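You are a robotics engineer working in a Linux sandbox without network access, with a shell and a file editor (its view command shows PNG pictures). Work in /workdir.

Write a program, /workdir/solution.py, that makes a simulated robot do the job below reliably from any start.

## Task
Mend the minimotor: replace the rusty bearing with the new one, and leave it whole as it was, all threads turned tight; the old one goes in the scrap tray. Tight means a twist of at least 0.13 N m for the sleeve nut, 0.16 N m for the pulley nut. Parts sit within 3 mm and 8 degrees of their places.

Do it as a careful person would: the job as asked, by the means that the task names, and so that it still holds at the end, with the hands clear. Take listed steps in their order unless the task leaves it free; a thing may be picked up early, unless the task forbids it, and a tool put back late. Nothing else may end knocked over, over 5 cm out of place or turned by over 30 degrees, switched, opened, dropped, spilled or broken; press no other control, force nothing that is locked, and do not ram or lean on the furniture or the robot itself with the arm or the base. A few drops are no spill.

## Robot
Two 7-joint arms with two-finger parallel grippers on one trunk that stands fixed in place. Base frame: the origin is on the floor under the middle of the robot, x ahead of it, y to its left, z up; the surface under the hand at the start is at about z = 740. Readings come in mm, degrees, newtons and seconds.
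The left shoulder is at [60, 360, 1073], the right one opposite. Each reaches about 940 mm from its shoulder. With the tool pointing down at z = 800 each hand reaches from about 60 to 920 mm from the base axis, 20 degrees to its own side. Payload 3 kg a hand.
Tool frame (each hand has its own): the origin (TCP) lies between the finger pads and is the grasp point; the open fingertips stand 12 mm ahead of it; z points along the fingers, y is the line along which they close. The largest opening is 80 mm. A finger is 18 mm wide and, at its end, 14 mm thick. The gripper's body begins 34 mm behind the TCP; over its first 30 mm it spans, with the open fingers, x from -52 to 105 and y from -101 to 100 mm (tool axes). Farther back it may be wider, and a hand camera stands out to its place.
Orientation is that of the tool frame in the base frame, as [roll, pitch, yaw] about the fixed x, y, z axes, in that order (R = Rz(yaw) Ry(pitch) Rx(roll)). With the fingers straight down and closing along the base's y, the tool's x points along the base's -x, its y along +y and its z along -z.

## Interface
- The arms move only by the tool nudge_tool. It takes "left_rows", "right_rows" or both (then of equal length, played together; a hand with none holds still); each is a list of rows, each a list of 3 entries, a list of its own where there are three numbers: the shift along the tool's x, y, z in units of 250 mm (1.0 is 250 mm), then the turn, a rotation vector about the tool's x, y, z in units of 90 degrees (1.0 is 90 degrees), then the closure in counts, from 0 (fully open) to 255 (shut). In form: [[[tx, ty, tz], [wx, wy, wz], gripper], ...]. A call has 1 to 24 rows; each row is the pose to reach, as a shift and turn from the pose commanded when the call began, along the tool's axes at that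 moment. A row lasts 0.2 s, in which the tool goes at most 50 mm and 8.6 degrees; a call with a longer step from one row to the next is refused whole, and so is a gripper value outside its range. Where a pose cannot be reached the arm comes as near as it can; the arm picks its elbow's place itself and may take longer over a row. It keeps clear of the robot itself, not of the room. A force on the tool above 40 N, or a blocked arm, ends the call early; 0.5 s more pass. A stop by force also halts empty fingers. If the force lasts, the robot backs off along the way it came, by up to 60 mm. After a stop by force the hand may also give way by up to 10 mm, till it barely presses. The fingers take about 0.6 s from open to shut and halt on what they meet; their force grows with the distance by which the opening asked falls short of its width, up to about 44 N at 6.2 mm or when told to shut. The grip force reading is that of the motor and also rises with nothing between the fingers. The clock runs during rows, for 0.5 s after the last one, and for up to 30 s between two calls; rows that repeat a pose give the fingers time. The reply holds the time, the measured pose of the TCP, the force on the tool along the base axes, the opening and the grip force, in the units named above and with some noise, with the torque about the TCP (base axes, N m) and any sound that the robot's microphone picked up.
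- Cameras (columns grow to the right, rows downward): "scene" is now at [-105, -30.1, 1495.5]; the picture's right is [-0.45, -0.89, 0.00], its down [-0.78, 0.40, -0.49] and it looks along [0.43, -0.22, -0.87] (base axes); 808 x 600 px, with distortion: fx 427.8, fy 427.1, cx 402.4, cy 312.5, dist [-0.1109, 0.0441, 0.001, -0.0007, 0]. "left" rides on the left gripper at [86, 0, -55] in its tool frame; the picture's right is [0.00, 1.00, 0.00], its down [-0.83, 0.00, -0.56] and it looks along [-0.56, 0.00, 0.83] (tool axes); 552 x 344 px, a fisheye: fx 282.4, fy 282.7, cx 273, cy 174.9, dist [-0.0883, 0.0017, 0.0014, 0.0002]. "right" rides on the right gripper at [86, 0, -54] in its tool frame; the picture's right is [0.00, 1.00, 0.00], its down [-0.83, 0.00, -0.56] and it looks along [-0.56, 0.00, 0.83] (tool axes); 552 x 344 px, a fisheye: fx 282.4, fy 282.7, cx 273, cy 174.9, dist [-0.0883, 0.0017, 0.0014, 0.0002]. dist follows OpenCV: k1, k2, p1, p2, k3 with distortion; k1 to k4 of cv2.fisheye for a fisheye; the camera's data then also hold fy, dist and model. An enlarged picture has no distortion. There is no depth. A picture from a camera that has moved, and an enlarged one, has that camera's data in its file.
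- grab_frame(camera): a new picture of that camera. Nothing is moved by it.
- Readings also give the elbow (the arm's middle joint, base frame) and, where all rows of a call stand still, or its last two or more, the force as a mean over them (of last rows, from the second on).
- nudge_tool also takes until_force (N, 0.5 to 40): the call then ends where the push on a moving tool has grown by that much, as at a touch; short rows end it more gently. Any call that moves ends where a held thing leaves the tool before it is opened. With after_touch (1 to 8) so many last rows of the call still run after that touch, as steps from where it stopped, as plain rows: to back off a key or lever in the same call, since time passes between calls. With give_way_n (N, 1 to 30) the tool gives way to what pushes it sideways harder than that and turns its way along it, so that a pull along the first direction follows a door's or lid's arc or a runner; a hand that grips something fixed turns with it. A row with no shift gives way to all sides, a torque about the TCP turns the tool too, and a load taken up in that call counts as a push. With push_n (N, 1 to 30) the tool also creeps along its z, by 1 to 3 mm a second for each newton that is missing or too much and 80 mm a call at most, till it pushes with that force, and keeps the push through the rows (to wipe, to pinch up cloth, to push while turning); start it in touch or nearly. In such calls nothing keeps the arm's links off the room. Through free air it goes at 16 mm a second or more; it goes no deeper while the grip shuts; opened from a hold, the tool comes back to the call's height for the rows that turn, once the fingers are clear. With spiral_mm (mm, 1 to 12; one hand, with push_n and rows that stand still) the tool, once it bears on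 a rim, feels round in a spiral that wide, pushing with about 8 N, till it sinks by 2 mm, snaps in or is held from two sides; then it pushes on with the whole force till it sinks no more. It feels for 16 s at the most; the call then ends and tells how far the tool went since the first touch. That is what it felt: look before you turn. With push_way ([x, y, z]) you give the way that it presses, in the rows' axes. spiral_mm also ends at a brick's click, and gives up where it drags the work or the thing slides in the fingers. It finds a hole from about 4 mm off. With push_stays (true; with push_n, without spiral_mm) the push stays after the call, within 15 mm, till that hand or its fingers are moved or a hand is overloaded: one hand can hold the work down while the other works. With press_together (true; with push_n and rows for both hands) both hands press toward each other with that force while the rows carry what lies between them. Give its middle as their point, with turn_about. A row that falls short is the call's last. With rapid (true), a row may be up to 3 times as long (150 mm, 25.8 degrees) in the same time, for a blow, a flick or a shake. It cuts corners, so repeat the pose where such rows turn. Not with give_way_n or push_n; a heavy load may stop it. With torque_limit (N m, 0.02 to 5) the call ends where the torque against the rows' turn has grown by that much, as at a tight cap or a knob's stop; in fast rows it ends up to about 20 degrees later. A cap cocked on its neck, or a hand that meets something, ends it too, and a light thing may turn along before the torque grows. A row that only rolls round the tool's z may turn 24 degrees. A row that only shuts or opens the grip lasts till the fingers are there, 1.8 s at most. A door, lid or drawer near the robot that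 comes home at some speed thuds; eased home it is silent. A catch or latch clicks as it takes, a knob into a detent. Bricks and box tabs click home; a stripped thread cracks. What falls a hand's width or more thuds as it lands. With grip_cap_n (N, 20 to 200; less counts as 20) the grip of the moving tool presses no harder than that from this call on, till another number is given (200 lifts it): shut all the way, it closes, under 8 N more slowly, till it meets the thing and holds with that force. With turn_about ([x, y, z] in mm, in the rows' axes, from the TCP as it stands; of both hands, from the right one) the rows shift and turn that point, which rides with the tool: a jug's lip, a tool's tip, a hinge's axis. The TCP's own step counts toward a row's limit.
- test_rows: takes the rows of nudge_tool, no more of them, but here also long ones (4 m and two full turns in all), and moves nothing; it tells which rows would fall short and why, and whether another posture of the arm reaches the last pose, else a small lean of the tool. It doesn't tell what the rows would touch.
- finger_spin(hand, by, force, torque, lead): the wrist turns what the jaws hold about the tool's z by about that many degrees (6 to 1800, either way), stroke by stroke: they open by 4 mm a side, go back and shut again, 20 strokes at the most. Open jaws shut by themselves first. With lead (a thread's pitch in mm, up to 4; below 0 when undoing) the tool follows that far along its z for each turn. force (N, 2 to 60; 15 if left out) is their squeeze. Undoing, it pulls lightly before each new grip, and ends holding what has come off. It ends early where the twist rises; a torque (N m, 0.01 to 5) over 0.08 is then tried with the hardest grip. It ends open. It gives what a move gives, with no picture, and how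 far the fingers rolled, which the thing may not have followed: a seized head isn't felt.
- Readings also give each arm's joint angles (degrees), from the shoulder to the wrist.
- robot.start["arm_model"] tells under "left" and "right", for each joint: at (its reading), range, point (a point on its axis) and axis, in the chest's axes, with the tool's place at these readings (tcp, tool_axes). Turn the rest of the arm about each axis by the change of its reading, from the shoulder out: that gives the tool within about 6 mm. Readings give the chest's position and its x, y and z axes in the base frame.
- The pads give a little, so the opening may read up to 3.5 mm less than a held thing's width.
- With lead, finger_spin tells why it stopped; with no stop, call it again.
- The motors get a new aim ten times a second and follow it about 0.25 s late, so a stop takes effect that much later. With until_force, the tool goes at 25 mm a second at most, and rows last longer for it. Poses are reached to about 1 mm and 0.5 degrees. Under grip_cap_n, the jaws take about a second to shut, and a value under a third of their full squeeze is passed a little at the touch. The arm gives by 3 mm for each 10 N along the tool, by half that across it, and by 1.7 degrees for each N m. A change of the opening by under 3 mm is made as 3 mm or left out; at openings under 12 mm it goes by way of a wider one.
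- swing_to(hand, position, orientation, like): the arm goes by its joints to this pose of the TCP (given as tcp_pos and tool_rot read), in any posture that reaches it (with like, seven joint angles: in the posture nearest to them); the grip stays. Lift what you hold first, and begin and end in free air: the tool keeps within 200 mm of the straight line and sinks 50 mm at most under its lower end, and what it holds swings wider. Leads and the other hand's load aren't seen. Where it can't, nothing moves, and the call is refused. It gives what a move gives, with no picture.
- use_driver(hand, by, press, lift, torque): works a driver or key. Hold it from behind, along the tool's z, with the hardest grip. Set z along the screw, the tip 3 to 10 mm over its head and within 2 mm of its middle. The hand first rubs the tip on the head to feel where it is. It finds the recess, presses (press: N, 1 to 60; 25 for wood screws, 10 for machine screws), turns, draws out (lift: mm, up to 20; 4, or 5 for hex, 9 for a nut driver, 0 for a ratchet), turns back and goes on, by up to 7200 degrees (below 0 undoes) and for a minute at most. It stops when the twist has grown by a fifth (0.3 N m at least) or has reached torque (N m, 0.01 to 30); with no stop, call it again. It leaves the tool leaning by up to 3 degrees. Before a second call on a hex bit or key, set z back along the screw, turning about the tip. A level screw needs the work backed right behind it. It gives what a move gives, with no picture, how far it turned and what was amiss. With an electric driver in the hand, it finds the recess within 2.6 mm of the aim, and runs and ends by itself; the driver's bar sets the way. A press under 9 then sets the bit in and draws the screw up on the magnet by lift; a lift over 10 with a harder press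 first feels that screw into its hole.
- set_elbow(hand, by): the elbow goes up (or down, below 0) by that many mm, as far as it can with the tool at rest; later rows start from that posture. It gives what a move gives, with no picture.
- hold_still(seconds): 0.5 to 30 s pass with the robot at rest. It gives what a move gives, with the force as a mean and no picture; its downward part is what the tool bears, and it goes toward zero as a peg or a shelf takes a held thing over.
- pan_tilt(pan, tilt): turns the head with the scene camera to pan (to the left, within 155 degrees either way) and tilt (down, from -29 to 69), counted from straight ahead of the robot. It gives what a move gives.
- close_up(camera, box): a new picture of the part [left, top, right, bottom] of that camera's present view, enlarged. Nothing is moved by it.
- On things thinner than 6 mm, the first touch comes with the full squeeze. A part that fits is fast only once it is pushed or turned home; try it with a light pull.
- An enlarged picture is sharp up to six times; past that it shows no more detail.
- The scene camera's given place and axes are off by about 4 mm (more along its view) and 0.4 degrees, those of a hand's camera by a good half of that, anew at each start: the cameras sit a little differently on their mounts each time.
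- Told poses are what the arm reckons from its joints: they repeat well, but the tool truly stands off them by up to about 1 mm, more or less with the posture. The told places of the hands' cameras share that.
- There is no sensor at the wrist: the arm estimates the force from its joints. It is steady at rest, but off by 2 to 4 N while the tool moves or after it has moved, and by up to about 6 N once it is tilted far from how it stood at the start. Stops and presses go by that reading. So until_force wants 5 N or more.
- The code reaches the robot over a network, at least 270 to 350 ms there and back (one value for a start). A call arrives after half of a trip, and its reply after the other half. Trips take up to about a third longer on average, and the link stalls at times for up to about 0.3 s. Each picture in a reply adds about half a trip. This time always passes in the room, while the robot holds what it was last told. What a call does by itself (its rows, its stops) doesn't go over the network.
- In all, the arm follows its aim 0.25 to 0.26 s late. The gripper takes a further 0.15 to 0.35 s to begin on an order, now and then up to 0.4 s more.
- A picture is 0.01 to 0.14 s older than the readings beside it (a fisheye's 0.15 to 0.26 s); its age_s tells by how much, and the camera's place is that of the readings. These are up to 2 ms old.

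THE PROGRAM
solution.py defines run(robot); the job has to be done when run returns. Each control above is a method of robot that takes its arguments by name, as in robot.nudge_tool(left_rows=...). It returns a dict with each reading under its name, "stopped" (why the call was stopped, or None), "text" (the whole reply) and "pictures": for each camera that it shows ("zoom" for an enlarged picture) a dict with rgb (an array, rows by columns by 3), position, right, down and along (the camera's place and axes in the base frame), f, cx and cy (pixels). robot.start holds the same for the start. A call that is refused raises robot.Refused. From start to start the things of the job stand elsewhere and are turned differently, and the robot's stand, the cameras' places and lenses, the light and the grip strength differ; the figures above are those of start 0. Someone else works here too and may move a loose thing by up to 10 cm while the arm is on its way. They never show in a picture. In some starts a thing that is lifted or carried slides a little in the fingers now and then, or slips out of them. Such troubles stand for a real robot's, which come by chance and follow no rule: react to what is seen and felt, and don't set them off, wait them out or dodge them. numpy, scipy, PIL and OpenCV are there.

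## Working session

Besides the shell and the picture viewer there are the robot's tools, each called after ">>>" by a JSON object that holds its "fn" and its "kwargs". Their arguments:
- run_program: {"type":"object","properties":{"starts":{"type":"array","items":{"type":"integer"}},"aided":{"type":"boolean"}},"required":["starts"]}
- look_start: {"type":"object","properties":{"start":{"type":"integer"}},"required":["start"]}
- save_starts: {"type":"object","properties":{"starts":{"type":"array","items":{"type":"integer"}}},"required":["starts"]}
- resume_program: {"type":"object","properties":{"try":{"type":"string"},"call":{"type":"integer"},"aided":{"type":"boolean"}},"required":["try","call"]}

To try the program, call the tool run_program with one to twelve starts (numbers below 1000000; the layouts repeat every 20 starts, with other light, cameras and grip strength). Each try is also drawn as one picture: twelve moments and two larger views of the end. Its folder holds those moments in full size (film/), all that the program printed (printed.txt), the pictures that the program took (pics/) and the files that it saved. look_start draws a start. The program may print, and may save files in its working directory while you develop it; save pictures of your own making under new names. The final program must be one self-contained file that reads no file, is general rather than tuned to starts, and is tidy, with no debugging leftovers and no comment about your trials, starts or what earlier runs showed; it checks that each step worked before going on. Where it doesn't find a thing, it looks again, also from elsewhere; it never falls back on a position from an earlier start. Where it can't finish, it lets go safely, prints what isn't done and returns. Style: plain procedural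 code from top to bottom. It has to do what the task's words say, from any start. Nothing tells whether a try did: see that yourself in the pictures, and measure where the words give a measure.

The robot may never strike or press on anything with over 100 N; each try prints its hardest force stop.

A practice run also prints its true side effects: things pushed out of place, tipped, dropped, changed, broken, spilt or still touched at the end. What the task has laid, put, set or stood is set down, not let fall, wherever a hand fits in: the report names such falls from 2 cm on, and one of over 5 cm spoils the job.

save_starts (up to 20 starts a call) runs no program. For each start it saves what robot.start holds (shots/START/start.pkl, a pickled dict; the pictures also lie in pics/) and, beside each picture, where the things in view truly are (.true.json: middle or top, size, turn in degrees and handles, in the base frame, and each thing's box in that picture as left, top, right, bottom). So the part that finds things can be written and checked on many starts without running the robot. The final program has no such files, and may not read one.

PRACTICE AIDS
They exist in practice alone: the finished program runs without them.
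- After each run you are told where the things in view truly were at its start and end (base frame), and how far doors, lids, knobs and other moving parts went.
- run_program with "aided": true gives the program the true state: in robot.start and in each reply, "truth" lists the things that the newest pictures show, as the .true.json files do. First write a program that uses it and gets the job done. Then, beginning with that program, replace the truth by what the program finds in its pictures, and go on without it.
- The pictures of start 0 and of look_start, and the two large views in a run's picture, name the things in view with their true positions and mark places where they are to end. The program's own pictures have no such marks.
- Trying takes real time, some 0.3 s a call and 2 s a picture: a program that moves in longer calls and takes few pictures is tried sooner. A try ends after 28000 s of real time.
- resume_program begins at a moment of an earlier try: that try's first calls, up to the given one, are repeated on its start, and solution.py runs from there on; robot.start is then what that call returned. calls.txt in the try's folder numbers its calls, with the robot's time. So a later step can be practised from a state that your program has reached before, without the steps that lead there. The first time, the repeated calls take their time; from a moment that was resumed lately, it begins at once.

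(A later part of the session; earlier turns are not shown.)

```bash
cd /workdir && sed -n 560,1090p dev/main.py
```

```text
    pixels = pixels.clip(-9, 9999).astype(np.float32)
    return cv2.remap(image, pixels[..., 0], pixels[..., 1], cv2.INTER_LINEAR)


def look(robot, hand, point, radius):
    """An enlarged picture of a ball round a point, from the hand's camera."""
    mount = hand["mount"]
    camera = corrected(dict(mount, position=hand["tcp"] + hand["axes"] @ mount["position"],
                            axes=hand["axes"] @ mount["axes"]), hand["lens"])
    size = np.array(mount["rgb"].shape[1::-1])
    half = int(np.clip(camera["f"] * radius / np.linalg.norm(point[:3] - camera["position"]), 50, size[1] / 2))
    u, v = (int(c) for c in np.clip(project(camera, point[:3]), half, size - half))
    reply = robot.close_up(camera=hand["name"], box=[u - half, v - half, u + half, v + half])
    return as_picture(reply["pictures"]["zoom"], hand["lens"])


def look_wide(robot, hand):
    return as_picture(robot.grab_frame(camera=hand["name"])["pictures"][hand["name"]], hand["lens"])


def paint(picture, low, high, least):
    """1 where the hue lies between low and high, -1 where it is another, 0 where all is grey."""
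    hue, saturation, value = cv2.split(cv2.cvtColor(cv2.blur(picture["rgb"], (3, 3)), cv2.COLOR_RGB2HSV))
    same = ((2.0 * hue - low) % 360 < high - low) & (saturation > least)
    return (np.where(same, 1, -1) * ((saturation > 30) & (value > 35))).astype(np.float32)


def find_oblong(picture, painted, size, middle, reach, turns):
    """The pose of a level oblong of one colour, and how well it fits (1 at best)."""
    step = max(size) / 80
    places = middle[:3] + grid(reach, step)
    plan = sample(painted, project(picture, places))
    cells, best = grid(0.75 * max(size), step), (None, 0)
    for turn in turns:
        out = (np.abs(cells @ turned(turn))[..., :2] - np.divide(size, 2)).max(-1) / step
        kernel = (np.clip(-out, -1, 1) * (np.abs(out) < 8)).astype(np.float32)
        score = cv2.filter2D(plan, -1, kernel / np.abs(kernel).sum(), borderType=cv2.BORDER_CONSTANT)
        if score.max() > best[1]:
            best = upright(*places.reshape(-1, 3)[score.argmax()], turn), score.max()
    return best


# ---------------------------------------------------------------- fitting edge models to pictures

def rim(radius, z, x=0.0, y=0.0):
    """A level circle as edges, each a point and a direction."""
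    angle = np.linspace(0, 2 * np.pi, int(np.clip(5 * radius, 16, 64)), endpoint=False)
    c, s, zero = np.cos(angle), np.sin(angle), 0 * angle
    return np.stack([np.stack([x + radius * c, y + radius * s, zero + z], 1), np.stack([-s, c, zero], 1)], 1)


def vent_rims(z):
    return np.concatenate([rim(r, z, x, y) for x, y, r in VENTS])


def placed(edges, pose):
    return edges @ thing_axes(pose).T + np.stack([pose[:3], np.zeros(3)])


def outline(picture, part, pose):
    """The edges of a turned part that the camera sees, in the part's own axes."""
    shape = np.array(part["shape"], float)
    eye = seen_from(pose, picture["position"])
    edges = [rim(r, z) for r, z in shape if r > 0]
    edges += [rim(r, 14 if eye[2] > 10 else 6, x, y) for x, y, r in part.get("holes", [])]
    distance, heading = np.hypot(*eye[:2]), np.arctan2(eye[1], eye[0])
    for (r, low), (next_r, high) in zip(shape, shape[1:]):
        if r == next_r and high > low + 2 and distance > r:
            for a in heading + np.arccos(r / distance) * np.array([-1, 1]):
                edges.append([[[r * np.cos(a), r * np.sin(a), z], [0, 0, 1]] for z in np.arange(low + 0.5, high)])
    edges = np.concatenate(edges)
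    solid = np.zeros((400, 640), np.uint8)
    cv2.fillPoly(solid, [np.round(10 * shape + [0, 10]).astype(np.int32)], 1)
    rays = eye - edges[:, 0]
    rays /= np.linalg.norm(rays, axis=1, keepdims=True)
    sight = edges[:, None, 0] + rays[:, None] * np.arange(0.3, 70, 0.5)[:, None]
    cells = 10 * np.stack([np.hypot(sight[..., 0], sight[..., 1]), sight[..., 2] + 1], -1)
    return edges[~sample(cv2.erode(solid, np.ones((3, 3))), cells).any(1)]


def plain(part):
    return dict(part, holes=[])


def contrast(picture, pixels, normals, blur):
    """The squared contrast across and along edges that would lie at these pixels."""
    layers = picture.setdefault("layers", {})
    if blur not in layers:
        image = cv2.GaussianBlur(np.log(picture["rgb"].astype(np.float32) + 25), (0, 0), blur)
        gx, gy = (cv2.Sobel(image, cv2.CV_32F, *way, scale=blur / 8) for way in ((1, 0), (0, 1)))
        layers[blur] = np.dstack([(gx * gx).mean(2), (gx * gy).mean(2), (gy * gy).mean(2)])
    xx, xy, yy = np.moveaxis(sample(layers[blur], pixels), -1, 0)
    across = xx * normals[..., 0] ** 2 + 2 * xy * normals[..., 0] * normals[..., 1] + yy * normals[..., 1] ** 2
    return across, xx + yy - across


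def edge_likeness(picture, pixels, normals, blur):
    """From 0 to 1, how clearly the picture has edges at these pixels with these normals."""
    across, along = contrast(picture, pixels, normals, blur)
    strength = np.sqrt(across + along + 1e-12)
    return (across - 3 * along).clip(0) / strength / (strength + 0.04)


def pixels_and_normals(picture, points, directions):
    pixels = project(picture, points)
    along = project(picture, points + 0.05 * directions) - pixels
    return pixels, along[..., ::-1] * [1, -1] / (np.linalg.norm(along, axis=-1, keepdims=True) + 1e-12)


def edge_scores(picture, edges, shifts):
    """How well the edges lie on the picture's at each shift."""
    return np.concatenate([
        edge_likeness(picture, *pixels_and_normals(picture, edges[:, 0] + chunk[:, None], edges[:, 1]), 2).mean(1)
        for chunk in np.array_split(shifts, len(shifts) // 2000 + 1)])


def nearest_edges(picture, edges, reach):
    """For each edge, the picture's edge within so many pixels, its normal and a weight."""
    pixels, normals = pixels_and_normals(picture, edges[:, 0], edges[:, 1])
    steps = np.arange(-reach, reach + 0.01, 0.5)
    across, along = contrast(picture, pixels[:, None] + steps[:, None] * normals[:, None], normals[:, None], 1.2)
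    strength = np.sqrt((across - 3 * along).clip(0))
    peaks = (strength[:, 1:-1] >= strength[:, :-2]) & (strength[:, 1:-1] > strength[:, 2:])
    k = (peaks * strength[:, 1:-1] * np.exp(-(steps[1:-1] / reach) ** 2)).argmax(1)
    i = np.arange(len(k))
    before, top, after = strength[i, k], strength[i, k + 1], strength[i, k + 2]
    found = peaks[i, k] & (top > 0.008)
    offsets = steps[k + 1] + found * 0.25 * (before - after) / np.minimum(before - 2 * top + after, -1e-9)
    return pixels + offsets[:, None] * normals, normals, found * top / (top + 0.03)


def adjust(views, values, spread):
    """Robust fit of values that lie within about a spread of 0; views(values) gives (picture, edges) pairs.

    Returns the values and the share of the edges that were met.
    """
    firmness = np.array(spread, float) ** -2
    for reach in (6, 4, 3):
        pixels, normals, weights = map(np.concatenate, zip(*[nearest_edges(p, e, reach) for p, e in views(values)]))
        misses = [((np.concatenate([project(p, e[:, 0]) for p, e in views(values + probe)]) - pixels) * normals).sum(1)
                  for probe in 0.01 * np.eye(len(values) + 1, len(values), -1)]
        miss, slopes = misses[0], (np.array(misses[1:]) - misses[0]).T / 0.01
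        change = np.zeros(len(values))
        for scale in (reach / 2, reach / 4, 0.7, 0.5, 0.5):
            trust = weights / (1 + ((miss + slopes @ change) / scale) ** 2) / 4
            change = -np.linalg.solve(slopes.T @ (slopes * trust[:, None]) + np.diag(firmness),
                                      slopes.T @ (trust * miss) + firmness * values)
        values = values + change
    return values, np.mean((np.abs(miss + slopes @ change) < 0.8) & (weights > 0))


def refine(views, guess, spread):
    """The pose near a guess at which the (picture, edges) pairs agree best, and the share of edges met."""
    by, met = adjust(lambda by: [(p, placed(e, nudged(guess, by))) for p, e in views], np.zeros(6), spread)
    return nudged(guess, by), met


def best_places(views, guesses, shifts):
    """The three shifted guesses, a little apart, at which the (picture, edges) pairs agree best."""
    shifts = shifts.reshape(-1, 3)
    scores = sum(np.array([edge_scores(picture, placed(edges[::len(edges) // 150 + 1], guess), shifts)
                           for guess in guesses]) for picture, edges in views)
    places = []
    while len(places) < 3 and scores.max() > 0:
        i, k = np.unravel_index(scores.argmax(), scores.shape)
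        places.append(shifted(guesses[i], shifts[k]))
        scores[:, np.linalg.norm(shifts - shifts[k], axis=1) < 1.2] = 0
    return places or guesses[:1]


def best_fit(fits):
    return max(fits, key=lambda fit: fit[1], default=(None, 0))


def match(picture, edges, guesses, shifts, spread):
    """Search round guessed poses and refine the best; returns the pose and the share of edges met."""
    views = [(picture, edges)]
    return best_fit(refine(views, place, spread) for place in best_places(views, guesses, shifts))


def spun(pose, turns):
    return [pose + [0, 0, 0, turn, 0, 0] for turn in turns]


def scan(picture, part, distance):
    """Try a part's outline, seen from every side, all over a picture.

    Returns, for each of the best few places, the poses that suit it best.
    """
    cell, pad = picture["f"] * size_of(part) / distance / 18, 22
    rows, columns = (int(size / cell) + 1 for size in picture["rgb"].shape[:2])
    pixels = cell * np.dstack(np.meshgrid(range(columns), range(rows)))
    maps = [edge_likeness(picture, pixels, turned(a)[:2, 0], max(1.2, cell / 2)) for a in range(0, 180, 15)]
    maps = [np.pad((m + cv2.dilate(m, np.ones((3, 3)))).astype(np.float32), pad) for m in maps]
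    ahead = picture["position"] + distance * picture["axes"][:, 2]
    scores, sides = [], []
    for tilt in range(0, 91 if "two_faced" in part else 181, 15):
        pose = centred(part, ahead, picture["axes"] @ about([0, 1, 0], 180 - tilt))
        edges = placed(outline(picture, plain(part), pose), pose)
        points, normals = pixels_and_normals(picture, *edges[::len(edges) // 120 + 1].transpose(1, 0, 2))
        for spin in range(0, 360, 15 if tilt % 180 else 360):
            cells = np.round((points - project(picture, ahead)) @ turned(spin)[:2, :2].T / cell + pad).astype(int)
            ways = np.round((bearing_of(normals.T) + spin) / 15).astype(int) % 12
            scores.append(sum(maps[k][v:v + rows, u:u + columns] for (u, v), k in zip(cells, ways)) / len(ways))
            sides.append(picture["axes"] @ turned(spin) @ about([0, 1, 0], 180 - tilt))
    scores, places = np.array(scores), []
    tops = scores.max(0)
    for _ in range(9):
        v, u = np.unravel_index(tops.argmax(), tops.shape)
        cv2.circle(tops, (int(u), int(v)), 14, 0, -1)
        near = np.s_[max(0, v - 5):v + 6, max(0, u - 5):u + 6]
        local, poses = scores[:, near[0], near[1]].reshape(len(sides), -1), []
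        for _ in range(5):
            i, k = np.unravel_index(local.argmax(), local.shape)
            x, y = (pixels[near].reshape(-1, 2)[k] - [picture["cx"], picture["cy"]]) / picture["f"]
            ray = picture["axes"] @ [x, y, 1]
            swing = about(np.cross(picture["axes"][:, 2], ray / np.linalg.norm(ray)), np.degrees(1))
            poses.append(centred(part, picture["position"] + distance * ray, swing @ sides[i]))
            local = local * (np.array(sides)[:, :, 2] @ sides[i][:, 2] < 0.8)[:, None]
        places.append(poses)
    return places


def agreement(picture, edges):
    """The share of edges met in the direction in which it is least, so that a straight line counts for nothing."""
    pixels, normals, weights = nearest_edges(picture, edges, 3)
    met = normals[(np.linalg.norm(pixels - project(picture, edges[:, 0]), axis=1) < 0.8) & (weights > 0)]
    return np.linalg.eigvals(np.linalg.solve(normals.T @ normals + np.eye(2), met.T @ met)).real.min()


def fit_freely(pictures, part, pose, sway=(8, 8)):
    """A part's pose, free in place and tilt, as these pictures show it, and how well they agree with it."""
    for model in (plain(part), plain(part), part, part):
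        if model.get("holes"):
            pose = with_turn(pictures[0], part, pose)
        views = [(picture, outline(picture, model, pose)) for picture in pictures]
        pose, _ = refine(views, pose, (5, 5, 5, *sway, 3 if model.get("holes") else 0.01))
    return pose, np.mean([agreement(picture, placed(edges, pose)) for picture, edges in views])


def mark_turn(picture, pose):
    """The pulley's turn as its white mark shows it, or None; at no turn the mark faces the robot."""
    angles = np.arange(-180, 180, 0.5)
    a, r = np.radians(angles), np.arange(17, 26)[:, None]
    ring = np.stack([-r * np.cos(a), -r * np.sin(a), 14 + 0 * r * a], -1)
    points = ring @ thing_axes(pose * [1, 1, 1, 0, 1, 1]).T + pose[:3]
    light = sample(picture["rgb"], project(picture, points)).mean(2).min(0)
    near = [np.roll(light, k) for k in range(-20, 21)]
    stands_out = np.mean(near[14:27], 0) - np.maximum(near[0], near[-1])
    if stands_out.max() < 25:
        return None
    off = wrapped(angles - angles[stands_out.argmax()])
    return angles[stands_out.argmax()] + off[(np.abs(off) < 10) & (stands_out > stands_out.max() / 2)].mean()


def with_turn(picture, part, pose):
    """The pose turned as the shield's holes or the pulley's mark show."""
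    if "holes" in part:
        return match(picture, outline(picture, part, pose), spun(pose, range(-90, 90, 2)), grid(1, 0.5), KEYED)[0]
    turn = mark_turn(picture, pose) if "key" in part else None
    return pose if turn is None else np.r_[pose[:3], turn, pose[4:]]


def surface(part, pose):
    corners = np.array(part["shape"])
    return np.concatenate([placed(rim(r, z), pose)[:, 0] for r, z in (corners + np.roll(corners, 1, 0)) / 2])


def tint_fits(picture, part, pose):
    """From 1 down to a quarter, how well the colour at a pose suits the part."""
    points = 0.85 * surface(part, pose) + 0.15 * middle_of(part, pose)
    if part["shape"] is BEARING:
        points = placed(np.concatenate([rim(18.3, z) for z in (1, 6, 11)]), pose)[:, 0]     # the outer ring alone
    red, green, blue = np.log(sample(picture["rgb"], project(picture, points[None]))[0].T + 10.0)
    off = np.linalg.norm(np.median([red - green, blue - green], 1) - part["tint"])
    return 0.5 ** np.clip((off - 0.13) / 0.1, 0, 2)


def is_blue(picture, pose):
    """Whether the new bearing's blue seal shows round a pose."""
    ring = placed(rim(14.4, 12 * (seen_from(pose, picture["position"])[2] > 6)), pose)[None, :, 0]
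    return np.mean(sample(paint(picture, 195, 255, 80), project(picture, ring)) > 0.5) > 0.4


# ---------------------------------------------------------------- finding things

LEVEL = (5, 5, 0.3, 0.01, 0.01, 0.01)     # how far a pose may stray: a round thing at a known height
KEYED = (5, 5, 0.3, 0.01, 0.01, 5)        # the same with a turn that shows
SEEN, SEEN_NEAR = 0.28, 0.35              # with a smaller share of its edges met, a thing isn't there
LIKELY = 0.16                             # the same for the agreement with a thing that may lie anyhow


def survey(robot):
    """The board and the tray, roughly, from the head's camera."""
    for pan, tilt in ((5, 50), (-20, 50), (30, 50), (5, 62), (5, 35)):
        robot.pan_tilt(pan=pan, tilt=tilt)
        picture = as_picture(robot.grab_frame(camera="scene")["pictures"]["scene"])
        board, fit = find_oblong(picture, paint(picture, 24, 64, 40), BOARD_SIZE,
                                 upright(500, 0, BOARD_TOP), 800, range(-44, 45, 2))
        if fit > 0.4:
            tray = find_tray(picture, board, 500)
            if tray is not None:
                return spot(board, BOARD_TO_MOTOR, 0), tray
    raise Trouble("the board with the motor and the tray isn't in sight")


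def find_tray(picture, near, reach):
    tray, fit = find_oblong(picture, paint(picture, -16, 14, 110), TRAY_SIZE,
                            at_height(near, BOARD_TOP + 0.7 * TRAY_RIM), reach, range(-90, 90, 5))
    return at_height(tray, BOARD_TOP) if fit > 0.35 else None


def calibrate(robot, hand, rough):
    """Look at the whole motor from all sides: that gives its pose and how the camera sits."""
    edges = np.concatenate([vent_rims(112), rim(13.8, 181.5), rim(9.8, 144, 0, STUD_RADIUS),
                            rim(9.8, 144, 0, -STUD_RADIUS)])
    pictures, seen = [], []
    for aside, height, wrist in ((0, 290, 20), (0, 230, 85), (0, 230, 20), (0, 230, -45), (0, 230, -110),
                                 (0, 230, -175), (70, 240, -100), (-70, 240, -60), (0, 290, -60)):
        yaw = azimuth(hand, rough) + hand["side"] * wrist
        travel(robot, hand, np.r_[rough[:3] + turned(yaw) @ [0, aside, height], yaw, 0])
        picture = look(robot, hand, raised(rough, 140), 80 if seen else 110)
        shifts = np.array([grid(8 if seen else 30, 0.7) + [0, 0, z] for z in (-3, 0, 3)])
        pose, met = match(picture, edges, spun(rough, (0,) if seen else (-3, 0, 3)), shifts, (5, 5, 5, 0.01, 0.01, 5))
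        if met > SEEN:
            pictures.append(picture)
            seen.append(project(picture, placed(edges, pose)[::8, 0]))
            rough = upright(*pose[:2], BOARD_TOP, pose[3]) if len(seen) == 1 else rough
    if len(seen) < 5:
        raise Trouble(f"the {hand['name']} camera doesn't make out the motor")

    def views(values):
        return [(corrected(p, values[:6]), placed(edges, rough + np.r_[values[6:], 0, 0])) for p in pictures]

    def misses(values):
        off = [(project(p, e[::8, 0]) - pixels).ravel() / 3 for (p, e), pixels in zip(views(values), seen)]
        return np.concatenate(off + [values / spread])

    spread = np.array([3, 3, 3, 0.3, 0.3, 0.3, 50, 50, 0.3, 10])
    values, met = adjust(views, least_squares(misses, np.zeros(10)).x, spread)
    if met < SEEN:
        raise Trouble(f"the {hand['name']} camera's views of the motor don't agree")
    hand["lens"], hand["motor"] = values[:6], rough + np.r_[values[6:], 0, 0]


def sight_motor(robot, job, hand, shield_on):
    """Measure the motor's pose anew, for it has a little play between its blocks and may turn with a nut."""
    if shield_on:
        edges, turns = vent_rims(112), range(-13, 14)
    else:
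        studs = [rim(r, z, 0, s * STUD_RADIUS) for s in (1, -1) for r, z in ((1.5, STUD_TOP), (2.5, STUD_TOP - 1))]
        edges, turns = np.concatenate(studs + [rim(r, 120) for r in (12.2, 16.6, 20)]), range(-5, 6)
    picture = look(robot, hand, raised(hand["motor"], 115), 65)
    pose, met = match(picture, edges, spun(hand["motor"], turns), grid(3, 0.3), (5, 5, 0.05, 0.01, 0.01, 5))
    if met > SEEN:
        hand["motor"] = upright(*pose[:4])
        job["right"]["motor"][3] = pose[3]
    return met > SEEN


def sight_stud(robot, hand, place):
    """A place over a stud, set right by how the stud stands."""
    stud, foot = dict(shape=[(0, 0), (2.5, 0), (2.5, 15), (1.5, 16), (0, 16)]), hand["motor"][2] + STUD_TOP - 16
    guess = at_height(place, foot)
    picture = look(robot, hand, raised(guess, 8), 20)
    pose, met = match(picture, outline(picture, stud, guess), [guess], grid(1.5, 0.3), LEVEL)
    return np.r_[pose[:2], place[2:]] if met > SEEN else place


def sight(robot, hand, part, guess):
    """The pose of a part that stands near a guessed pose; None if it isn't seen there."""
    picture = look(robot, hand, middle_of(part, guess), size_of(part) + 10)
    pose, _ = match(picture, outline(picture, plain(part), guess), [guess], grid(6, 0.4), LEVEL)
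    pose = with_turn(picture, part, np.r_[pose[:2], guess[2:]])
    _, met = refine([(picture, outline(picture, part, pose))], pose, LEVEL)
    return pose if met > SEEN_NEAR and is_blue(picture, pose) == ("blue" in part) else None


def measure_grip(robot, hand):
    """See how the held part sits in the fingers, as it was taken or slid or tipped since; tells if it was seen."""
    part = hand["holds"]
    spread = (5, 5, 5, 2, 2, 3 if "holes" in part else 0.01)
    for _ in range(2):
        guess = held_pose(hand)
        picture = look(robot, hand, middle_of(part, guess), size_of(part) + 14)
        edges = outline(picture, part, guess)
        pose, met = match(picture, edges, [guess], grid(2, 0.2, *picture["axes"].T[:2]), spread)
        if met < 0.5:
            x, y, z = hand["axes"].T
            tipped = [thing_pose(hand["tcp"] + about(y, a) @ (guess[:3] - hand["tcp"]), about(y, a) @ thing_axes(guess))
                      for a in range(-20, 21, 5)]
            shifts = np.array([grid(9, 0.6, x, z) + aside * y for aside in (-1, -0.5, 0, 0.5, 1)])
            pose, met = best_fit([(pose, met + 0.05), match(picture, edges, tipped, shifts, spread)])
        if met > SEEN_NEAR:
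            note_grip(hand, pose if "holes" in part else with_turn(picture, part, pose))
            return True
        play(robot, hand, still(hand, 2))
    return False


def view_from_above(robot, job, part, point, slant, radius):
    """A picture of a point from straight above, or slanted towards the motor; None if it is out of reach."""
    hand, choices = job[part["hand"]], []
    inwards = bearing_of(job["board"][:2] - point[:2]) if slant else pose_of(hand)[3]
    for yaw in YAW_STEPS:
        pose = np.array([0, 0, TRAVEL, yaw, 34 - slant])
        eye = pose[:3] + tool_axes(pose) @ hand["mount"]["position"]
        ray = tool_axes(pose) @ hand["mount"]["axes"][:, 2]
        pose[:2] = (point - eye + ray * (eye[2] - point[2]) / ray[2])[:2]
        if pose[0] > NEAREST:
            choices.append((abs(wrapped(yaw - inwards)) + abs(yaw - pose_of(hand)[3]) / 4, pose, 69))
    pose, _ = best_choice(robot, job, part, choices)
    if pose is None:
        return None
    try:
        travel(robot, hand, pose)
    except OutOfReach:
        return None
    set_jaws(robot, hand, 80)
    return look(robot, hand, point, radius)


def credit(job, part, pictures, pose, agreed):
    """The pictures' agreement with a pose: none if the part can't be there, and less for each doubt."""
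    points = np.concatenate([surface(part, pose)] + [placed(rim(r, z), pose)[:, 0] for r, z in part["shape"]])
    height = lowest(part, pose) - ground(job, middle_of(part, pose))
    blue = any(is_blue(picture, pose) for picture in pictures)
    if height < -4.5 or gap_to(obstacles(job, part, BODY_TOP - 20), points) < -3 or blue > ("blue" in part):
        return 0
    square = min(abs(pose[4] - tilt) for tilt in RESTS) < 5
    borne = (square and height < 4.5) or gap_to(obstacles(job, part), points) < 3
    doubts = [blue < ("blue" in part), not borne, 0.25 * (not square), 0.4 * (height < -2.2),
              0.4 * (height > 4.5 and pose[4] > 5)]
    if part["shape"] is PULLEY:
        doubts.append(any(mark_turn(picture, pose) is not None for picture in pictures) != (pose[4] < 90))
    return agreed * max(tint_fits(picture, part, pose) for picture in pictures) * 0.5 ** sum(doubts)


def settled(job, part, pose):
    """A pose that is nearly upright, or nearly on the ground, made exactly so."""
    middle = middle_of(part, pose)
    pose = centred(part, middle, turned(pose[3])) if pose[4] < 5 else pose
    height = lowest(part, pose) - ground(job, middle)
    return raised(pose, -height) if height < 4.5 else pose


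def ways_to_lie(job, part, picture, poses, best):
    """What one picture leaves open: these poses or level either way up, nearer or farther, or at rest on the ground.

    Each is given as guesses, shifts to try them at, and how far the part may sway.
    """
    middle, ways = middle_of(part, best), []
    ray, levels = middle - picture["position"], []
    for tilt in (0,) if "two_faced" in part else (0, 180):
        level = centred(part, middle, about([0, 1, 0], tilt))
        levels.append(match(picture, outline(picture, plain(part), level), [level], grid(4, 0.4), LEVEL)[0])
    for pose, sway in [(pose, (0.01, 0.01)) for pose in levels] + [(pose, (8, 8)) for pose in poses]:
        depths = np.arange(-0.12, 0.12, 0.001)[:, None] * (middle_of(part, pose) - picture["position"])
        ways.append(([pose], depths, sway))
    for tilt in RESTS[1:]:
        if abs(tilt - best[4]) < 25:
            lying = [centred(part, middle, turned(best[5] + by) @ about([0, 1, 0], tilt))
                     for by in sorted(range(-9, 10, 3), key=abs)]
            sink = ray * (ground(job, middle) - lowest(part, lying[0])) / ray[2]
            ways.append(([shifted(pose, sink) for pose in lying], grid(5, 0.4), (8, 0.01)))
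    return ways


def sightings(robot, job, part, point):
    """What may be the part in the patch round a point, each seen from two sides, as (pose, credit)."""
    first = view_from_above(robot, job, part, point, 0, 75 + size_of(part))
    if first is None:
        return
    places = [[fit_freely([first], part, pose) for pose in poses]
              for poses in scan(first, part, np.linalg.norm(point - first["position"]))]
    places = [[(pose, agreed * tint_fits(first, part, pose)) for pose, agreed in fits] for fits in places]
    for fits in sorted(places, key=lambda fits: -best_fit(fits)[1])[:4]:
        pose, agreed = best_fit(fits)
        middle = middle_of(part, pose)
        second = view_from_above(robot, job, part, middle, 28, size_of(part) + 25) if agreed > LIKELY else None
        if second is None:
            continue
        pictures = [first, second]
        both = [fit_freely(pictures, part, place, sway)
                for guesses, shifts, sway in ways_to_lie(job, part, first, [fit[0] for fit in fits], pose)
                for place in best_places([(p, outline(p, plain(part), guesses[0])) for p in pictures], guesses, shifts)]
        pose, agreed = best_fit((fit[0], credit(job, part, pictures, *fit)) for fit in both)
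        if "two_faced" in part and thing_axes(pose)[:, 2] @ part["up"] < 0:
            pose = turned_over(part, pose)
        yield settled(job, part, with_turn(first, part, with_turn(second, part, pose))), agreed


def search(robot, job, part):
    """Look for a part that may lie anyhow, patch by patch, first along the way that it was last carried.

    The longer the search has lasted, the less will do; the more grips have missed, the more it takes.
    """
    board, last = job["board"], part.pop("expected", job[part["hand"]]["tcp"])
    ends = [at_height(place, BOARD_TOP) for place in (last, part.get("taken at", last))]
    patches = [spot(board, x, y)[:3] for x in (-190, -70, 70, 170) for y in range(-350, 351, 140)]
    patches += [spot(board, 0, 0, z)[:3] for z in (150, 120, 175)] + [ends[0]] * bool(apart(ends[0], board) > 70)
    patches.sort(key=lambda p: 1.3 * apart(p, ends[0]) + apart(p, ends[1]) + 150 * (ground(job, p) < BOARD_TOP))
    part["at"], best, enough = None, (None, LIKELY), part["sure"] + 0.04 * max(0, len(part["missed"]) - 2)
    for done, point in enumerate(patches):
        for sighting in sightings(robot, job, part, point):
            best = best_fit([best, sighting])
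            if best[1] > enough:
                return best[0]
        if best[1] > max(LIKELY, enough - 0.008 * done):
            break
    if best[0] is None:
        raise Trouble(f"the {part['name']} isn't to be found")
    return best[0]


# ---------------------------------------------------------------- taking a part

def home_of(job, part):
    return spot(job[part["hand"]]["motor"], *part["home"])


def is_home(job, part):
    """Whether a part is in its place on the motor, or somewhere on its thread."""
    at, home, motor = part["at"], home_of(job, part), job[part["hand"]]["motor"]
    in_line = abs(apart(at, motor) - apart(home, motor)) < 3 and apart(at, home) < 12
    return in_line and at[4] < 5 and -3 < at[2] - home[2] < part["thread"] + 2.5


def grip_choices(job, part):
    """Ways to grip a part as it lies: as usual, or so that it can be stood up as far as may be, or else anyhow."""
    at, choices = part["at"], []
```

```bash
cd /workdir && sed -n 1090,1595p dev/main.py
```

```text
    at, choices = part["at"], []
    first = part["yaw"] + (at if "key" in part else job["board"])[3]
    for step in YAW_STEPS:
        yaw, cost = first + step, abs(step) / 30
        ahead, aside, up = thing_axes(at)[:, 2] @ turned(yaw)
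        tilt, askew = bearing_of([up, ahead]), np.degrees(np.arcsin(min(abs(aside), 1)))
        if askew < 20:
            off_key = abs(wrapped(step, part.get("key", 15))) > 20
            pose = np.r_[on_axis(at, part["hold"]), yaw, part["lean"] + tilt]
            choices.append((cost + askew / 2 + 20 * off_key, pose, part["width"]))
        for lean in (-38, -32, -24, -12, 0, 20, 35, 44, 50, 58):
            grasps = []
            if askew < 20:
                to_stand = abs(wrapped(lean - tilt - 10))
                effort = 30 + askew / 2 + to_stand / 5 + max(0, to_stand - 45)
                grasps.append((effort, *part["waist"]))
                if "stem" in part and at[4] > 45:
                    grasps.append((effort + (30 if at[4] < 135 else -5), *part["stem"]))
            elif askew > 78:
                grasps.append((300 + abs(lean) / 10 - askew, height_of(part) / 2, height_of(part) - 1))
            for effort, height, width in grasps:
                point = on_axis(at, height)
                point[2] = max(point[2], lowest(part, at) + 17)
                choices += [(cost + effort + 3 * abs(off), np.r_[point + turned(yaw)[:, 0] * off, yaw, lean], width)
                            for off in (0, -5, 5) + (10 * np.sign(lean),) * (abs(lean) > 30)]
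    return [(cost + 40 * sum(np.abs(pose - missed).max() < 10 for missed in part["missed"]), pose, width)
            for cost, pose, width in choices if -45 < pose[4] < 65]


def wall_grips(part):
    """Ways to grip the upside-down shield between its bore and its rim, leaning so that it can be tipped over."""
    choices = []
    for yaw in YAW_STEPS:
        ahead, aside, up = thing_axes(part["at"])[:, 2] @ turned(yaw)
        for side in (1, -1) if abs(aside) < 0.07 else ():
            point = on_axis(part["at"], 2) + turned(yaw) @ [-2.5, 36 * side, 0]
            choices.append((abs(yaw) / 30, np.r_[point, yaw, bearing_of([-up, -ahead]) - 38], 38))
    return choices


def choose_grip(robot, job, part):
    """The hand's pose for gripping a part and the width that the jaws will read; None for both if there is no room."""
    if is_home(job, part):
        yaw = part["yaw"] + home_of(job, part)[3]
        return np.r_[on_axis(part["at"], part["hold"]), yaw, part["lean"]], part["width"]
    if part["shape"] is SHIELD and part["at"][4] > 140:
        return best_choice(robot, job, dict(part, at=None), wall_grips(part))
    return best_choice(robot, job, part, grip_choices(job, part))


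def drag_out(robot, job, part):
    """Press the shut fingertips on a part that lies too tight for a grip, and draw it to where there is room."""
    hand, middle, choices = job[part["hand"]], middle_of(part, part["at"]), []
    low = at_height(middle, lowest(part, part["at"]))
    way = max((35 * turned(angle)[:, 0] for angle in range(0, 360, 15)),
              key=lambda way: sum(room_at(job, part, low + share * way) / share for share in (0.2, 0.4, 0.7, 1)))
    top = 2 * middle - low + way / 35 * radius_of(part) * 0.4 * (part["at"][4] % 180 < 20)
    for yaw in YAW_STEPS:
        for lean in (-45, -38, -25, 0, 25, 45, 55, 61):
            tip = tool_axes([0, 0, 0, yaw, lean]) @ [-9 * np.sign(lean), 0, 12]
            choices.append((abs(lean) / 5 + abs(yaw) / 30, raised(np.r_[top - tip, yaw, lean], 3), -PLAY))
    pose, _ = best_choice(robot, job, part, choices, lambda pose: clearance(job, part, shifted(pose, way), -PLAY) > 1)
    if pose is None:
        raise Trouble(f"there is no room for the hand at the {part['name']}")
    set_jaws(robot, hand, 0)
    travel(robot, hand, raised(pose, 15))
    slide(robot, hand, raised(pose, -10), 1.5, until_force=6)
    rows = still(hand, 6) + rows_for(hand, line_to(pose_of(hand), shifted(pose_of(hand), way), 2.5))
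    play(robot, hand, rows, push_n=8, push_way=(-hand["axes"][2]).tolist())
    move(robot, hand, raised(pose_of(hand), 35), 12)


def go_over(robot, job, part):
    """Bring the open hand over a part, looking for it as need be; returns the pose for gripping it."""
    hand, before = job[part["hand"]], None
    for _ in range(6):
        if part["at"] is None:
            part["at"] = search(robot, job, part)
        pose, width = choose_grip(robot, job, part)
        if pose is None:
            drag_out(robot, job, part)
        else:
            hand["gauge"] = width
            open_jaws(robot, hand)
            try:
                travel(robot, hand, raised(pose, 35))
            except OutOfReach:
                part["missed"].append(pose)
                continue
            found = sight(robot, hand, part, part["at"])
            if found is not None:
                pose, part["at"] = shifted(pose, found[:3] - part["at"][:3]), found
                return pose
            if before is not None and np.linalg.norm(middle_of(part, before) - middle_of(part, part["at"])) < 5:
                return pose
        before, part["at"] = part["at"], None
    raise Trouble(f"the hand doesn't get at the {part['name']}")


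def shut_on(robot, hand, part):
    """Grip a part; the jaws square it to them, and bring it to their middle unless they have it by a wall."""
    set_jaws(robot, hand, 0)
    if not grips(hand):
        raise Lost(f"the fingers missed the {part['name']}")
    hand["holds"] = part
    axes, middle, across = thing_axes(part["at"]), middle_of(part, part["at"]), hand["axes"][:, 1]
    askew, aside = axes[:, 2] @ across, (hand["tcp"] - middle) @ across
    squared = across * np.sign(askew) if abs(askew) > 0.7 else axes[:, 2] - askew * across
    note_grip(hand, centred(part, middle + across * aside * (abs(aside) < 20),
                            about(np.cross(axes[:, 2], squared), np.degrees(1)) @ axes))


def lift(robot, hand, by, step, force):
    """Lift the held part gently; if it jams, lower it again."""
    start = pose_of(hand)
    if slide(robot, hand, raised(start, by), step, until_force=force):
        slide(robot, hand, start, 2, until_force=8)
        raise Lost(f"the {hand['holds']['name']} jams on its way up")


def take(robot, job, part):
    """Grip a part, unscrewing it if it is on its thread, and lift it clear."""
    hand = job[part["hand"]]
    pose = go_over(robot, job, part)
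    part["missed"].append(pose)
    part["taken at"], part["up"] = pose[:3], UP
    move(robot, hand, raised(pose, 25), 10)
    slide(robot, hand, pose, 3, until_force=8)
    if hand["tcp"][2] > pose[2] + 1.5:
        raise Lost(f"the fingers met something at the {part['name']}")
    on_thread = "pitch" in part and is_home(job, part)
    if on_thread:
        unscrew(robot, job, part)
    else:
        shut_on(robot, hand, part)
        lift(robot, hand, 6, 2, 30)
    on_motor = middle_of(part, part["at"])[2] > BOARD_TOP + BODY_TOP
    lift(robot, hand, max(8, on_motor * (BOARD_TOP + part["mouth"] + 2 - held_pose(hand)[2])), 5, 15)
    part["missed"].pop()
    part["at"] = None
    if on_thread:
        sight_motor(robot, job, hand, True)


# ---------------------------------------------------------------- threads

def roll(robot, hand, moves, pitch=0.0, step=24, **options):
    """Turn the wrist by (angle, shut) moves; above 0 undoes, and shut jaws follow the pitch."""
    rows, angle, rise, jaws = [], 0.0, 0.0, hand["opening"]
    for by, shut in moves:
        count, opening = int(np.ceil(abs(by) / step)), 0 if shut else hand["gauge"] + PLAY
        for change in [0] * (opening != jaws) + [by / max(count, 1)] * count:
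            angle += change
            rise += change * pitch / 360 * shut
            rows.append((np.array([0, 0, -rise]), np.array([0, 0, -angle]), opening))
        jaws = opening
    return play(robot, hand, rows, **options)["stopped"]


def strokes(robot, hand, part, count, way):
    """So many strokes, each with a turn back of the open hand; way 1 undoes, -1 does up."""
    stroke = [(way * part["stroke"], True), (-way * part["stroke"], False)]
    in_a_call = 24 // (part["stroke"] // 12 + 2)
    for done in range(0, count, in_a_call):
        if roll(robot, hand, stroke * min(in_a_call, count - done), part["pitch"]):
            raise Trouble(f"the hand was stopped while turning the {part['name']}")


def strokes_for(part, length):
    return int(length / part["pitch"] * 360 / part["stroke"])


def unscrew(robot, job, part):
    """Turn a nut off its thread; ends holding it, a little lifted."""
    hand, top = job[part["hand"]], home_of(job, part)[2] + part["thread"]
    count = strokes_for(part, top - part["at"][2]) + 1 if part["at"][2] < top - 1 else 0
    part["at"] = at_height(part["at"], top)
    pose = np.r_[on_axis(part["at"], part["hold"]), pose_of(hand)[3], 0]
    for _ in range(8):
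        if count:
            roll(robot, hand, [(-part["stroke"], False)])
            strokes(robot, hand, part, count, 1)
            roll(robot, hand, [(part["stroke"], False)])
        move(robot, hand, pose, 3)
        shut_on(robot, hand, part)
        slide(robot, hand, raised(pose, 7), 1.5, until_force=6)
        if hand["tcp"][2] > pose[2] + 3:
            return
        open_jaws(robot, hand)
        move(robot, hand, pose, 3)
        count = 360 // part["stroke"] + 1
    raise Trouble(f"the {part['name']} doesn't come off its thread")


def screw_on(robot, job, part):
    """Run a nut down from its thread's start, and turn it till the twist has thrice stopped the wrist at once."""
    hand = job[part["hand"]]
    hand["holds"] = None
    yaw, count = pose_of(hand)[3], strokes_for(part, part["thread"]) - 1
    strokes(robot, hand, part, 1, -1)
    move(robot, hand, np.r_[on_axis(part["at"], part["hold"] - 0.5), yaw, 0], 3)
    strokes(robot, hand, part, count - 1, -1)
    part["at"] = at_height(part["at"], home_of(job, part)[2])
    pose = np.r_[on_axis(part["at"], part["hold"]), yaw, 0]
    to_go, signs = part["turn"] - count * part["stroke"], 0
    for _ in range(20):
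        move(robot, hand, pose, 3)
        set_jaws(robot, hand, 0)
        if to_go > 0:
            roll(robot, hand, [(-min(to_go + 5, part["stroke"]), True)], part["pitch"], 15)
            to_go -= part["stroke"]
        elif roll(robot, hand, [(-48, True)], 0, 8, torque_limit=part["tight"] + 0.04):
            signs += yaw - pose_of(hand)[3] < 20
            roll(robot, hand, [(-12, True)], 0, 4)
        else:
            signs = max(0, signs - 1)
        roll(robot, hand, [(yaw - pose_of(hand)[3], False)])
        if signs == 3:
            return
    raise Trouble(f"the {part['name']} doesn't get tight")


# ---------------------------------------------------------------- putting a part down

def let_go(robot, hand):
    open_jaws(robot, hand)
    move(robot, hand, raised(pose_of(hand), 35), 12)


def check_place(robot, job, part, place, tolerance):
    """See that a part stands where it was put."""
    found = sight(robot, job[part["hand"]], part, place)
    part["at"] = found = search(robot, job, part) if found is None else found
    if np.linalg.norm(found[:3] - place[:3]) > tolerance or found[4] > 5:
        raise Lost(f"the {part['name']} doesn't stand where it was put")


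def at_rest(job, part, pose):
    """Where a part ends that is let go at a pose and tips over its lowest edge: upright, lying or upside down."""
    tilt = 180 * (pose[4] > 80) if part["shape"] is SHIELD else 90 * round(pose[4] / 90)
    before, after = (turned(pose[5]) @ about([0, 1, 0], angle) for angle in (pose[4], tilt))
    edge = min(([r, 0, z] for r, z in part["shape"]), key=lambda corner: before[2] @ corner)
    rest = np.r_[pose[:3] + (before - after) @ edge, pose[3], tilt, pose[5]]
    return raised(rest, ground(job, middle_of(part, rest)) - lowest(part, rest))


def landings(job, part, places):
    """Ways to set the held part down at these places: steadily, and as upright and as low as may be."""
    hand, choices, tips = job[part["hand"]], [], part["shape"] is SHIELD
    *_, first, standing = pose_for(hand, places[0])
    for lean in [standing] * bool(-42 < standing < 62) + list(range(-42, 71 if tips else 63, 4)):
        pose = np.array([0, 0, 0, 0, lean], float)
        held = held_pose(hand, pose)
        drop = max(0, lowest(part, held) + 2 - hand_points(hand, pose, hand["gauge"])[:, 2].min())
        rest = at_rest(job, part, held)
        off, slack = abs(held[4] - rest[4]), 10 if rest[4] or part["shape"] is SLEEVE else 70 if tips else 25
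        effort = rest[4] * 0.7 + off + 10 * max(0, off - slack) + 2 * drop
        for step in YAW_STEPS if drop < 15 and off < slack + 8 else []:
            offset = turned(first + step) @ np.r_[middle_of(part, rest)[:2], lowest(part, held) - drop]
            choices += [(effort + abs(step) / 30 + rank / 3, np.r_[place[:3] - offset, first + step, lean],
                         hand["gauge"]) for rank, place in enumerate(places)]
    return choices


def leans_on_fingers(hand, pose):
    return hand["holds"]["shape"] is SHIELD and held_pose(hand, pose)[4] > 40


def drawn_back(pose, by):
    """A pose farther back and so steep that the shield slides off the finger in its bore."""
    return np.r_[pose[:3] + by * turned(pose[3])[:, 0], pose[3], 35]


def set_down(robot, job, part, pose):
    """Lower the held part till it rests and let go; tells whether it was let go."""
    hand = job[part["hand"]]
    travel(robot, hand, raised(pose, 16))
    middle = middle_of(part, at_rest(job, part, held_pose(hand, pose)))
    place = upright(*middle[:2], ground(job, middle), job["board"][3])
    for force in (6, 9):
        measure_grip(robot, hand)
        pose, _ = best_choice(robot, job, part, landings(job, part, [place]), lambda new: abs(new[3] - pose[3]) < 8)
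        if pose is None:
            return False
        move(robot, hand, raised(pose, 12), 8)
        slide(robot, hand, raised(pose, -0.5), 1.2, until_force=force)
        if hand["tcp"][2] < pose[2] + 2.5:
            break
        move(robot, hand, raised(pose, 20), 8)
    else:
        return False
    rest = at_rest(job, part, held_pose(hand))
    part["up"] = thing_axes(rest)[:, 2]
    if leans_on_fingers(hand, pose):
        open_jaws(robot, hand)
        for by in (8, 100):
            move(robot, hand, drawn_back(pose, by), 3)
    let_go(robot, hand)
    if rest[4] < 5:
        check_place(robot, job, part, rest, 12)
    return True


def free_places(job, part):
    """Places on the hand's half of the board, the roomiest first."""
    side = job[part["hand"]]["side"]
    places = [spot(job["board"], x, y * side) for x in range(-115, 86, 25) for y in range(100, 301, 25)]
    places = [place for place in places if ground(job, place[:3]) == BOARD_TOP and room_at(job, part, place) > 8]
    return sorted(places, key=lambda place: -room_at(job, part, place))[:30]


def park(robot, job, part):
    """Set the held part down where a good grip can take it again; tells whether it came by the usual grip."""
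    hand = job[part["hand"]]
    usual, own = held_as_usual(hand), spot(job["board"], *part.get("park", (0, 0)))
    places = [own] if usual and room_at(job, part, own) > 8 else []

    def suits(pose):
        if leans_on_fingers(hand, pose) and clearance(job, part, drawn_back(pose, 100), hand["gauge"]) < 2:
            return False
        there = dict(part, at=at_rest(job, part, held_pose(hand, pose)), missed=[])
        choices = grip_choices(job, there)
        cheapest = min(cost for cost, _, _ in choices)
        return best_choice(robot, job, there, [c for c in choices if c[0] < cheapest + 12])[0] is not None

    for attempt in range(4):
        if attempt or not places:
            places = free_places(job, part)[5 * max(0, attempt - 1):]
        pose = best_choice(robot, job, part, landings(job, part, places), suits)[0] if places else None
        if pose is not None and set_down(robot, job, part, pose):
            return usual and part["at"] is not None
    raise Trouble(f"there is no free place for the {part['name']}")


def in_tray(job, part):
    floor = ground(job, middle_of(part, part["at"]))
    return floor == BOARD_TOP + TRAY_FLOOR and lowest(part, part["at"]) < floor + 4


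def scrap(robot, job, part):
    """Set the rusty bearing down in the tray; tells whether it stands there."""
    hand = job[part["hand"]]
    for _ in range(5):
        tray = job["tray"]
        choices = [choice for choice in landings(job, part, [spot(tray, 0, 0, TRAY_FLOOR)]) if choice[0] < 50]
        pose, _ = best_choice(robot, job, part, choices, lambda pose: pose[4] > 15)
        if pose is None:
            return False
        travel(robot, hand, raised(pose, 60))
        seen = find_tray(look_wide(robot, hand), tray, 220)
        job["tray"] = survey(robot)[1] if seen is None else seen
        if seen is not None and apart(seen, tray) < 8:
            return set_down(robot, job, part, pose) and part["at"] is not None
    raise Trouble("the tray isn't to be made out")


# ---------------------------------------------------------------- putting a part back

def seat(robot, hand, place, mouth):
    """Lower the held part onto its stud or the shaft, feeling round where it catches; tells if it is down."""
    move(robot, hand, pose_for(hand, at_height(place, mouth + 4)), 10)
    slide(robot, hand, pose_for(hand, raised(place, -4)), 2, until_force=6)
    for _ in range(2):
        if held_pose(hand)[2] > place[2] + 2.2:
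            play(robot, hand, still(hand, 3), push_n=8, spiral_mm=3, push_way=(-hand["axes"][2]).tolist())
    return held_pose(hand)[2] <= place[2] + 2.2


def press_home(robot, hand):
    """Push the bearing along the shaft, harder each time; tells whether it snapped in."""
    for force in (26, 31, 36):
        start = pose_of(hand)
        reply = play(robot, hand, rows_for(hand, line_to(start, raised(start, -23), 1)), until_force=force)
        if "snap" in reply["text"] or "click" in reply["text"]:
            return True
    return False


def fit(robot, job, part):
    """Put the held part in its place on the motor and make it fast; tells whether its grip allowed that."""
    hand, on_stud, shield_on = job[part["hand"]], part["home"][1] != 0, part["home"][2] > 110
    if not held_as_usual(hand):
        return False
    above = BOARD_TOP + (STUD_TOP if on_stud else SHAFT_TOP) + 16
    travel(robot, hand, pose_for(hand, at_height(home_of(job, part), above)))
    measure_grip(robot, hand)
    if shield_on:
        sight_motor(robot, job, hand, True)
    place, mouth = raised(home_of(job, part), part["thread"]), hand["motor"][2] + part["mouth"]
    if on_stud:
        place = sight_stud(robot, hand, place)
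    for _ in range(4):
        if not held_as_usual(hand):
            return False
        travel(robot, hand, pose_for(hand, at_height(place, mouth + 16)))
        measure_grip(robot, hand)
        if seat(robot, hand, place, mouth):
            break
        lift(robot, hand, max(1, mouth + 5 - held_pose(hand)[2]), 5, 15)
    else:
        return False
    part["at"] = upright(*held_pose(hand)[:2], *place[2:4])
    if "pitch" in part:
        screw_on(robot, job, part)
    if "blue" in part and not press_home(robot, hand):
        note_grip(hand, turned_over(part, part["at"]))      # its faces look alike, but it snaps one way up only
        lift(robot, hand, mouth + 5 - place[2], 3, 30)
        part["at"] = None
        return False
    let_go(robot, hand)
    check_place(robot, job, part, part["at"], 2.5)
    return True


# ---------------------------------------------------------------- the job

def handle(robot, job, part, deliver):
    """Take a part and deliver it; park it for a better grip if need be, and begin again if it gets away."""
    hand = job[part["hand"]]
    part["missed"] = []
    for _ in range(12):
        try:
            if part["at"] is None:
                part["at"] = search(robot, job, part)
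            if deliver is scrap and in_tray(job, part) and choose_grip(robot, job, part)[0] is None:
                return
            take(robot, job, part)
            if deliver(robot, job, part):
                return
            if hand["holds"]:
                park(robot, job, part)
        except Lost as trouble:
            print(f"{trouble}; trying again")
            if len(part["missed"]) > 1:
                part["at"] = None
            let_go(robot, hand)
    raise Trouble(f"the {part['name']} got away again and again")


def get_ready(robot, job):
    job["board"], job["tray"] = survey(robot)
    job["left"]["wall"] = job["right"]["wall"] = job["board"][1] - ELBOW_ROOM
    stand_by(robot, job, job["left"])
    calibrate(robot, job["right"], job["board"])
    stand_by(robot, job, job["right"])
    calibrate(robot, job["left"], at_height(job["right"]["motor"], BOARD_TOP))
    job["board"] = at_height(job["left"]["motor"], BOARD_TOP)
    for part in job["parts"].values():
        if "blue" in part:
            part["expected"] = spot(job["board"], 0, -140)[:3]
        else:
            part["at"] = home_of(job, part)


def look_inside(robot, job, name):
    """Change hands and measure the open motor from above."""
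    hand = job[name]
    stand_by(robot, job, job["left" if name == "right" else "right"])
    for yaw in (60, 20, -30):
        travel(robot, hand, np.r_[hand["motor"][:2], TRAVEL - 20, yaw * hand["side"], LEAN])
        if sight_motor(robot, job, hand, False):
            return
    raise Trouble("the bearing and the studs aren't to be made out")


def plan(robot, job):
    """The job as (what, how) steps."""
    parts = job["parts"]
    outer = [part for part in parts.values() if "park" in part]
    steps = [("find the motor", lambda: get_ready(robot, job))]
    steps += [(f"take off the {p['name']}", lambda p=p: handle(robot, job, p, park)) for p in outer]
    steps += [("look at the rusty bearing", lambda: look_inside(robot, job, "right")),
              ("scrap the rusty bearing", lambda: handle(robot, job, parts["rusty bearing"], scrap)),
              ("press on the new bearing", lambda: handle(robot, job, parts["new bearing"], fit)),
              ("look at the new bearing", lambda: look_inside(robot, job, "left"))]
    steps += [(f"put back the {p['name']}", lambda p=p: handle(robot, job, p, fit)) for p in reversed(outer)]
    return steps


def withdraw(robot, job):
    """Lower whatever is still held till it rests, let go, and take the hands away."""
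    for hand in (job["left"], job["right"]):
        try:
            if hand["holds"]:
                down, hand["holds"] = BOARD_TOP - BOARD_THICKNESS - lowest(hand["holds"], held_pose(hand)), None
                slide(robot, hand, raised(pose_of(hand), down), 3, until_force=6)
            if hand["opening"] == 0:
                open_jaws(robot, hand)
            if "board" in job:
                stand_by(robot, job, hand)
        except (Trouble, robot.Refused) as trouble:
            print(f"The {hand['name']} hand stays where it is: {trouble}")


def run(robot):
    job = dict(parts=make_parts(), left=make_hand(robot, "left", 1), right=make_hand(robot, "right", -1))
    steps = plan(robot, job)
    for done, (what, step) in enumerate(steps):
        try:
            step()
        except (Trouble, robot.Refused) as trouble:
            print(f"Stopped: {trouble}. Not done: {', '.join(what for what, _ in steps[done:])}.")
            break
    else:
        print("The minimotor has its new bearing and is whole again.")
    withdraw(robot, job)
```

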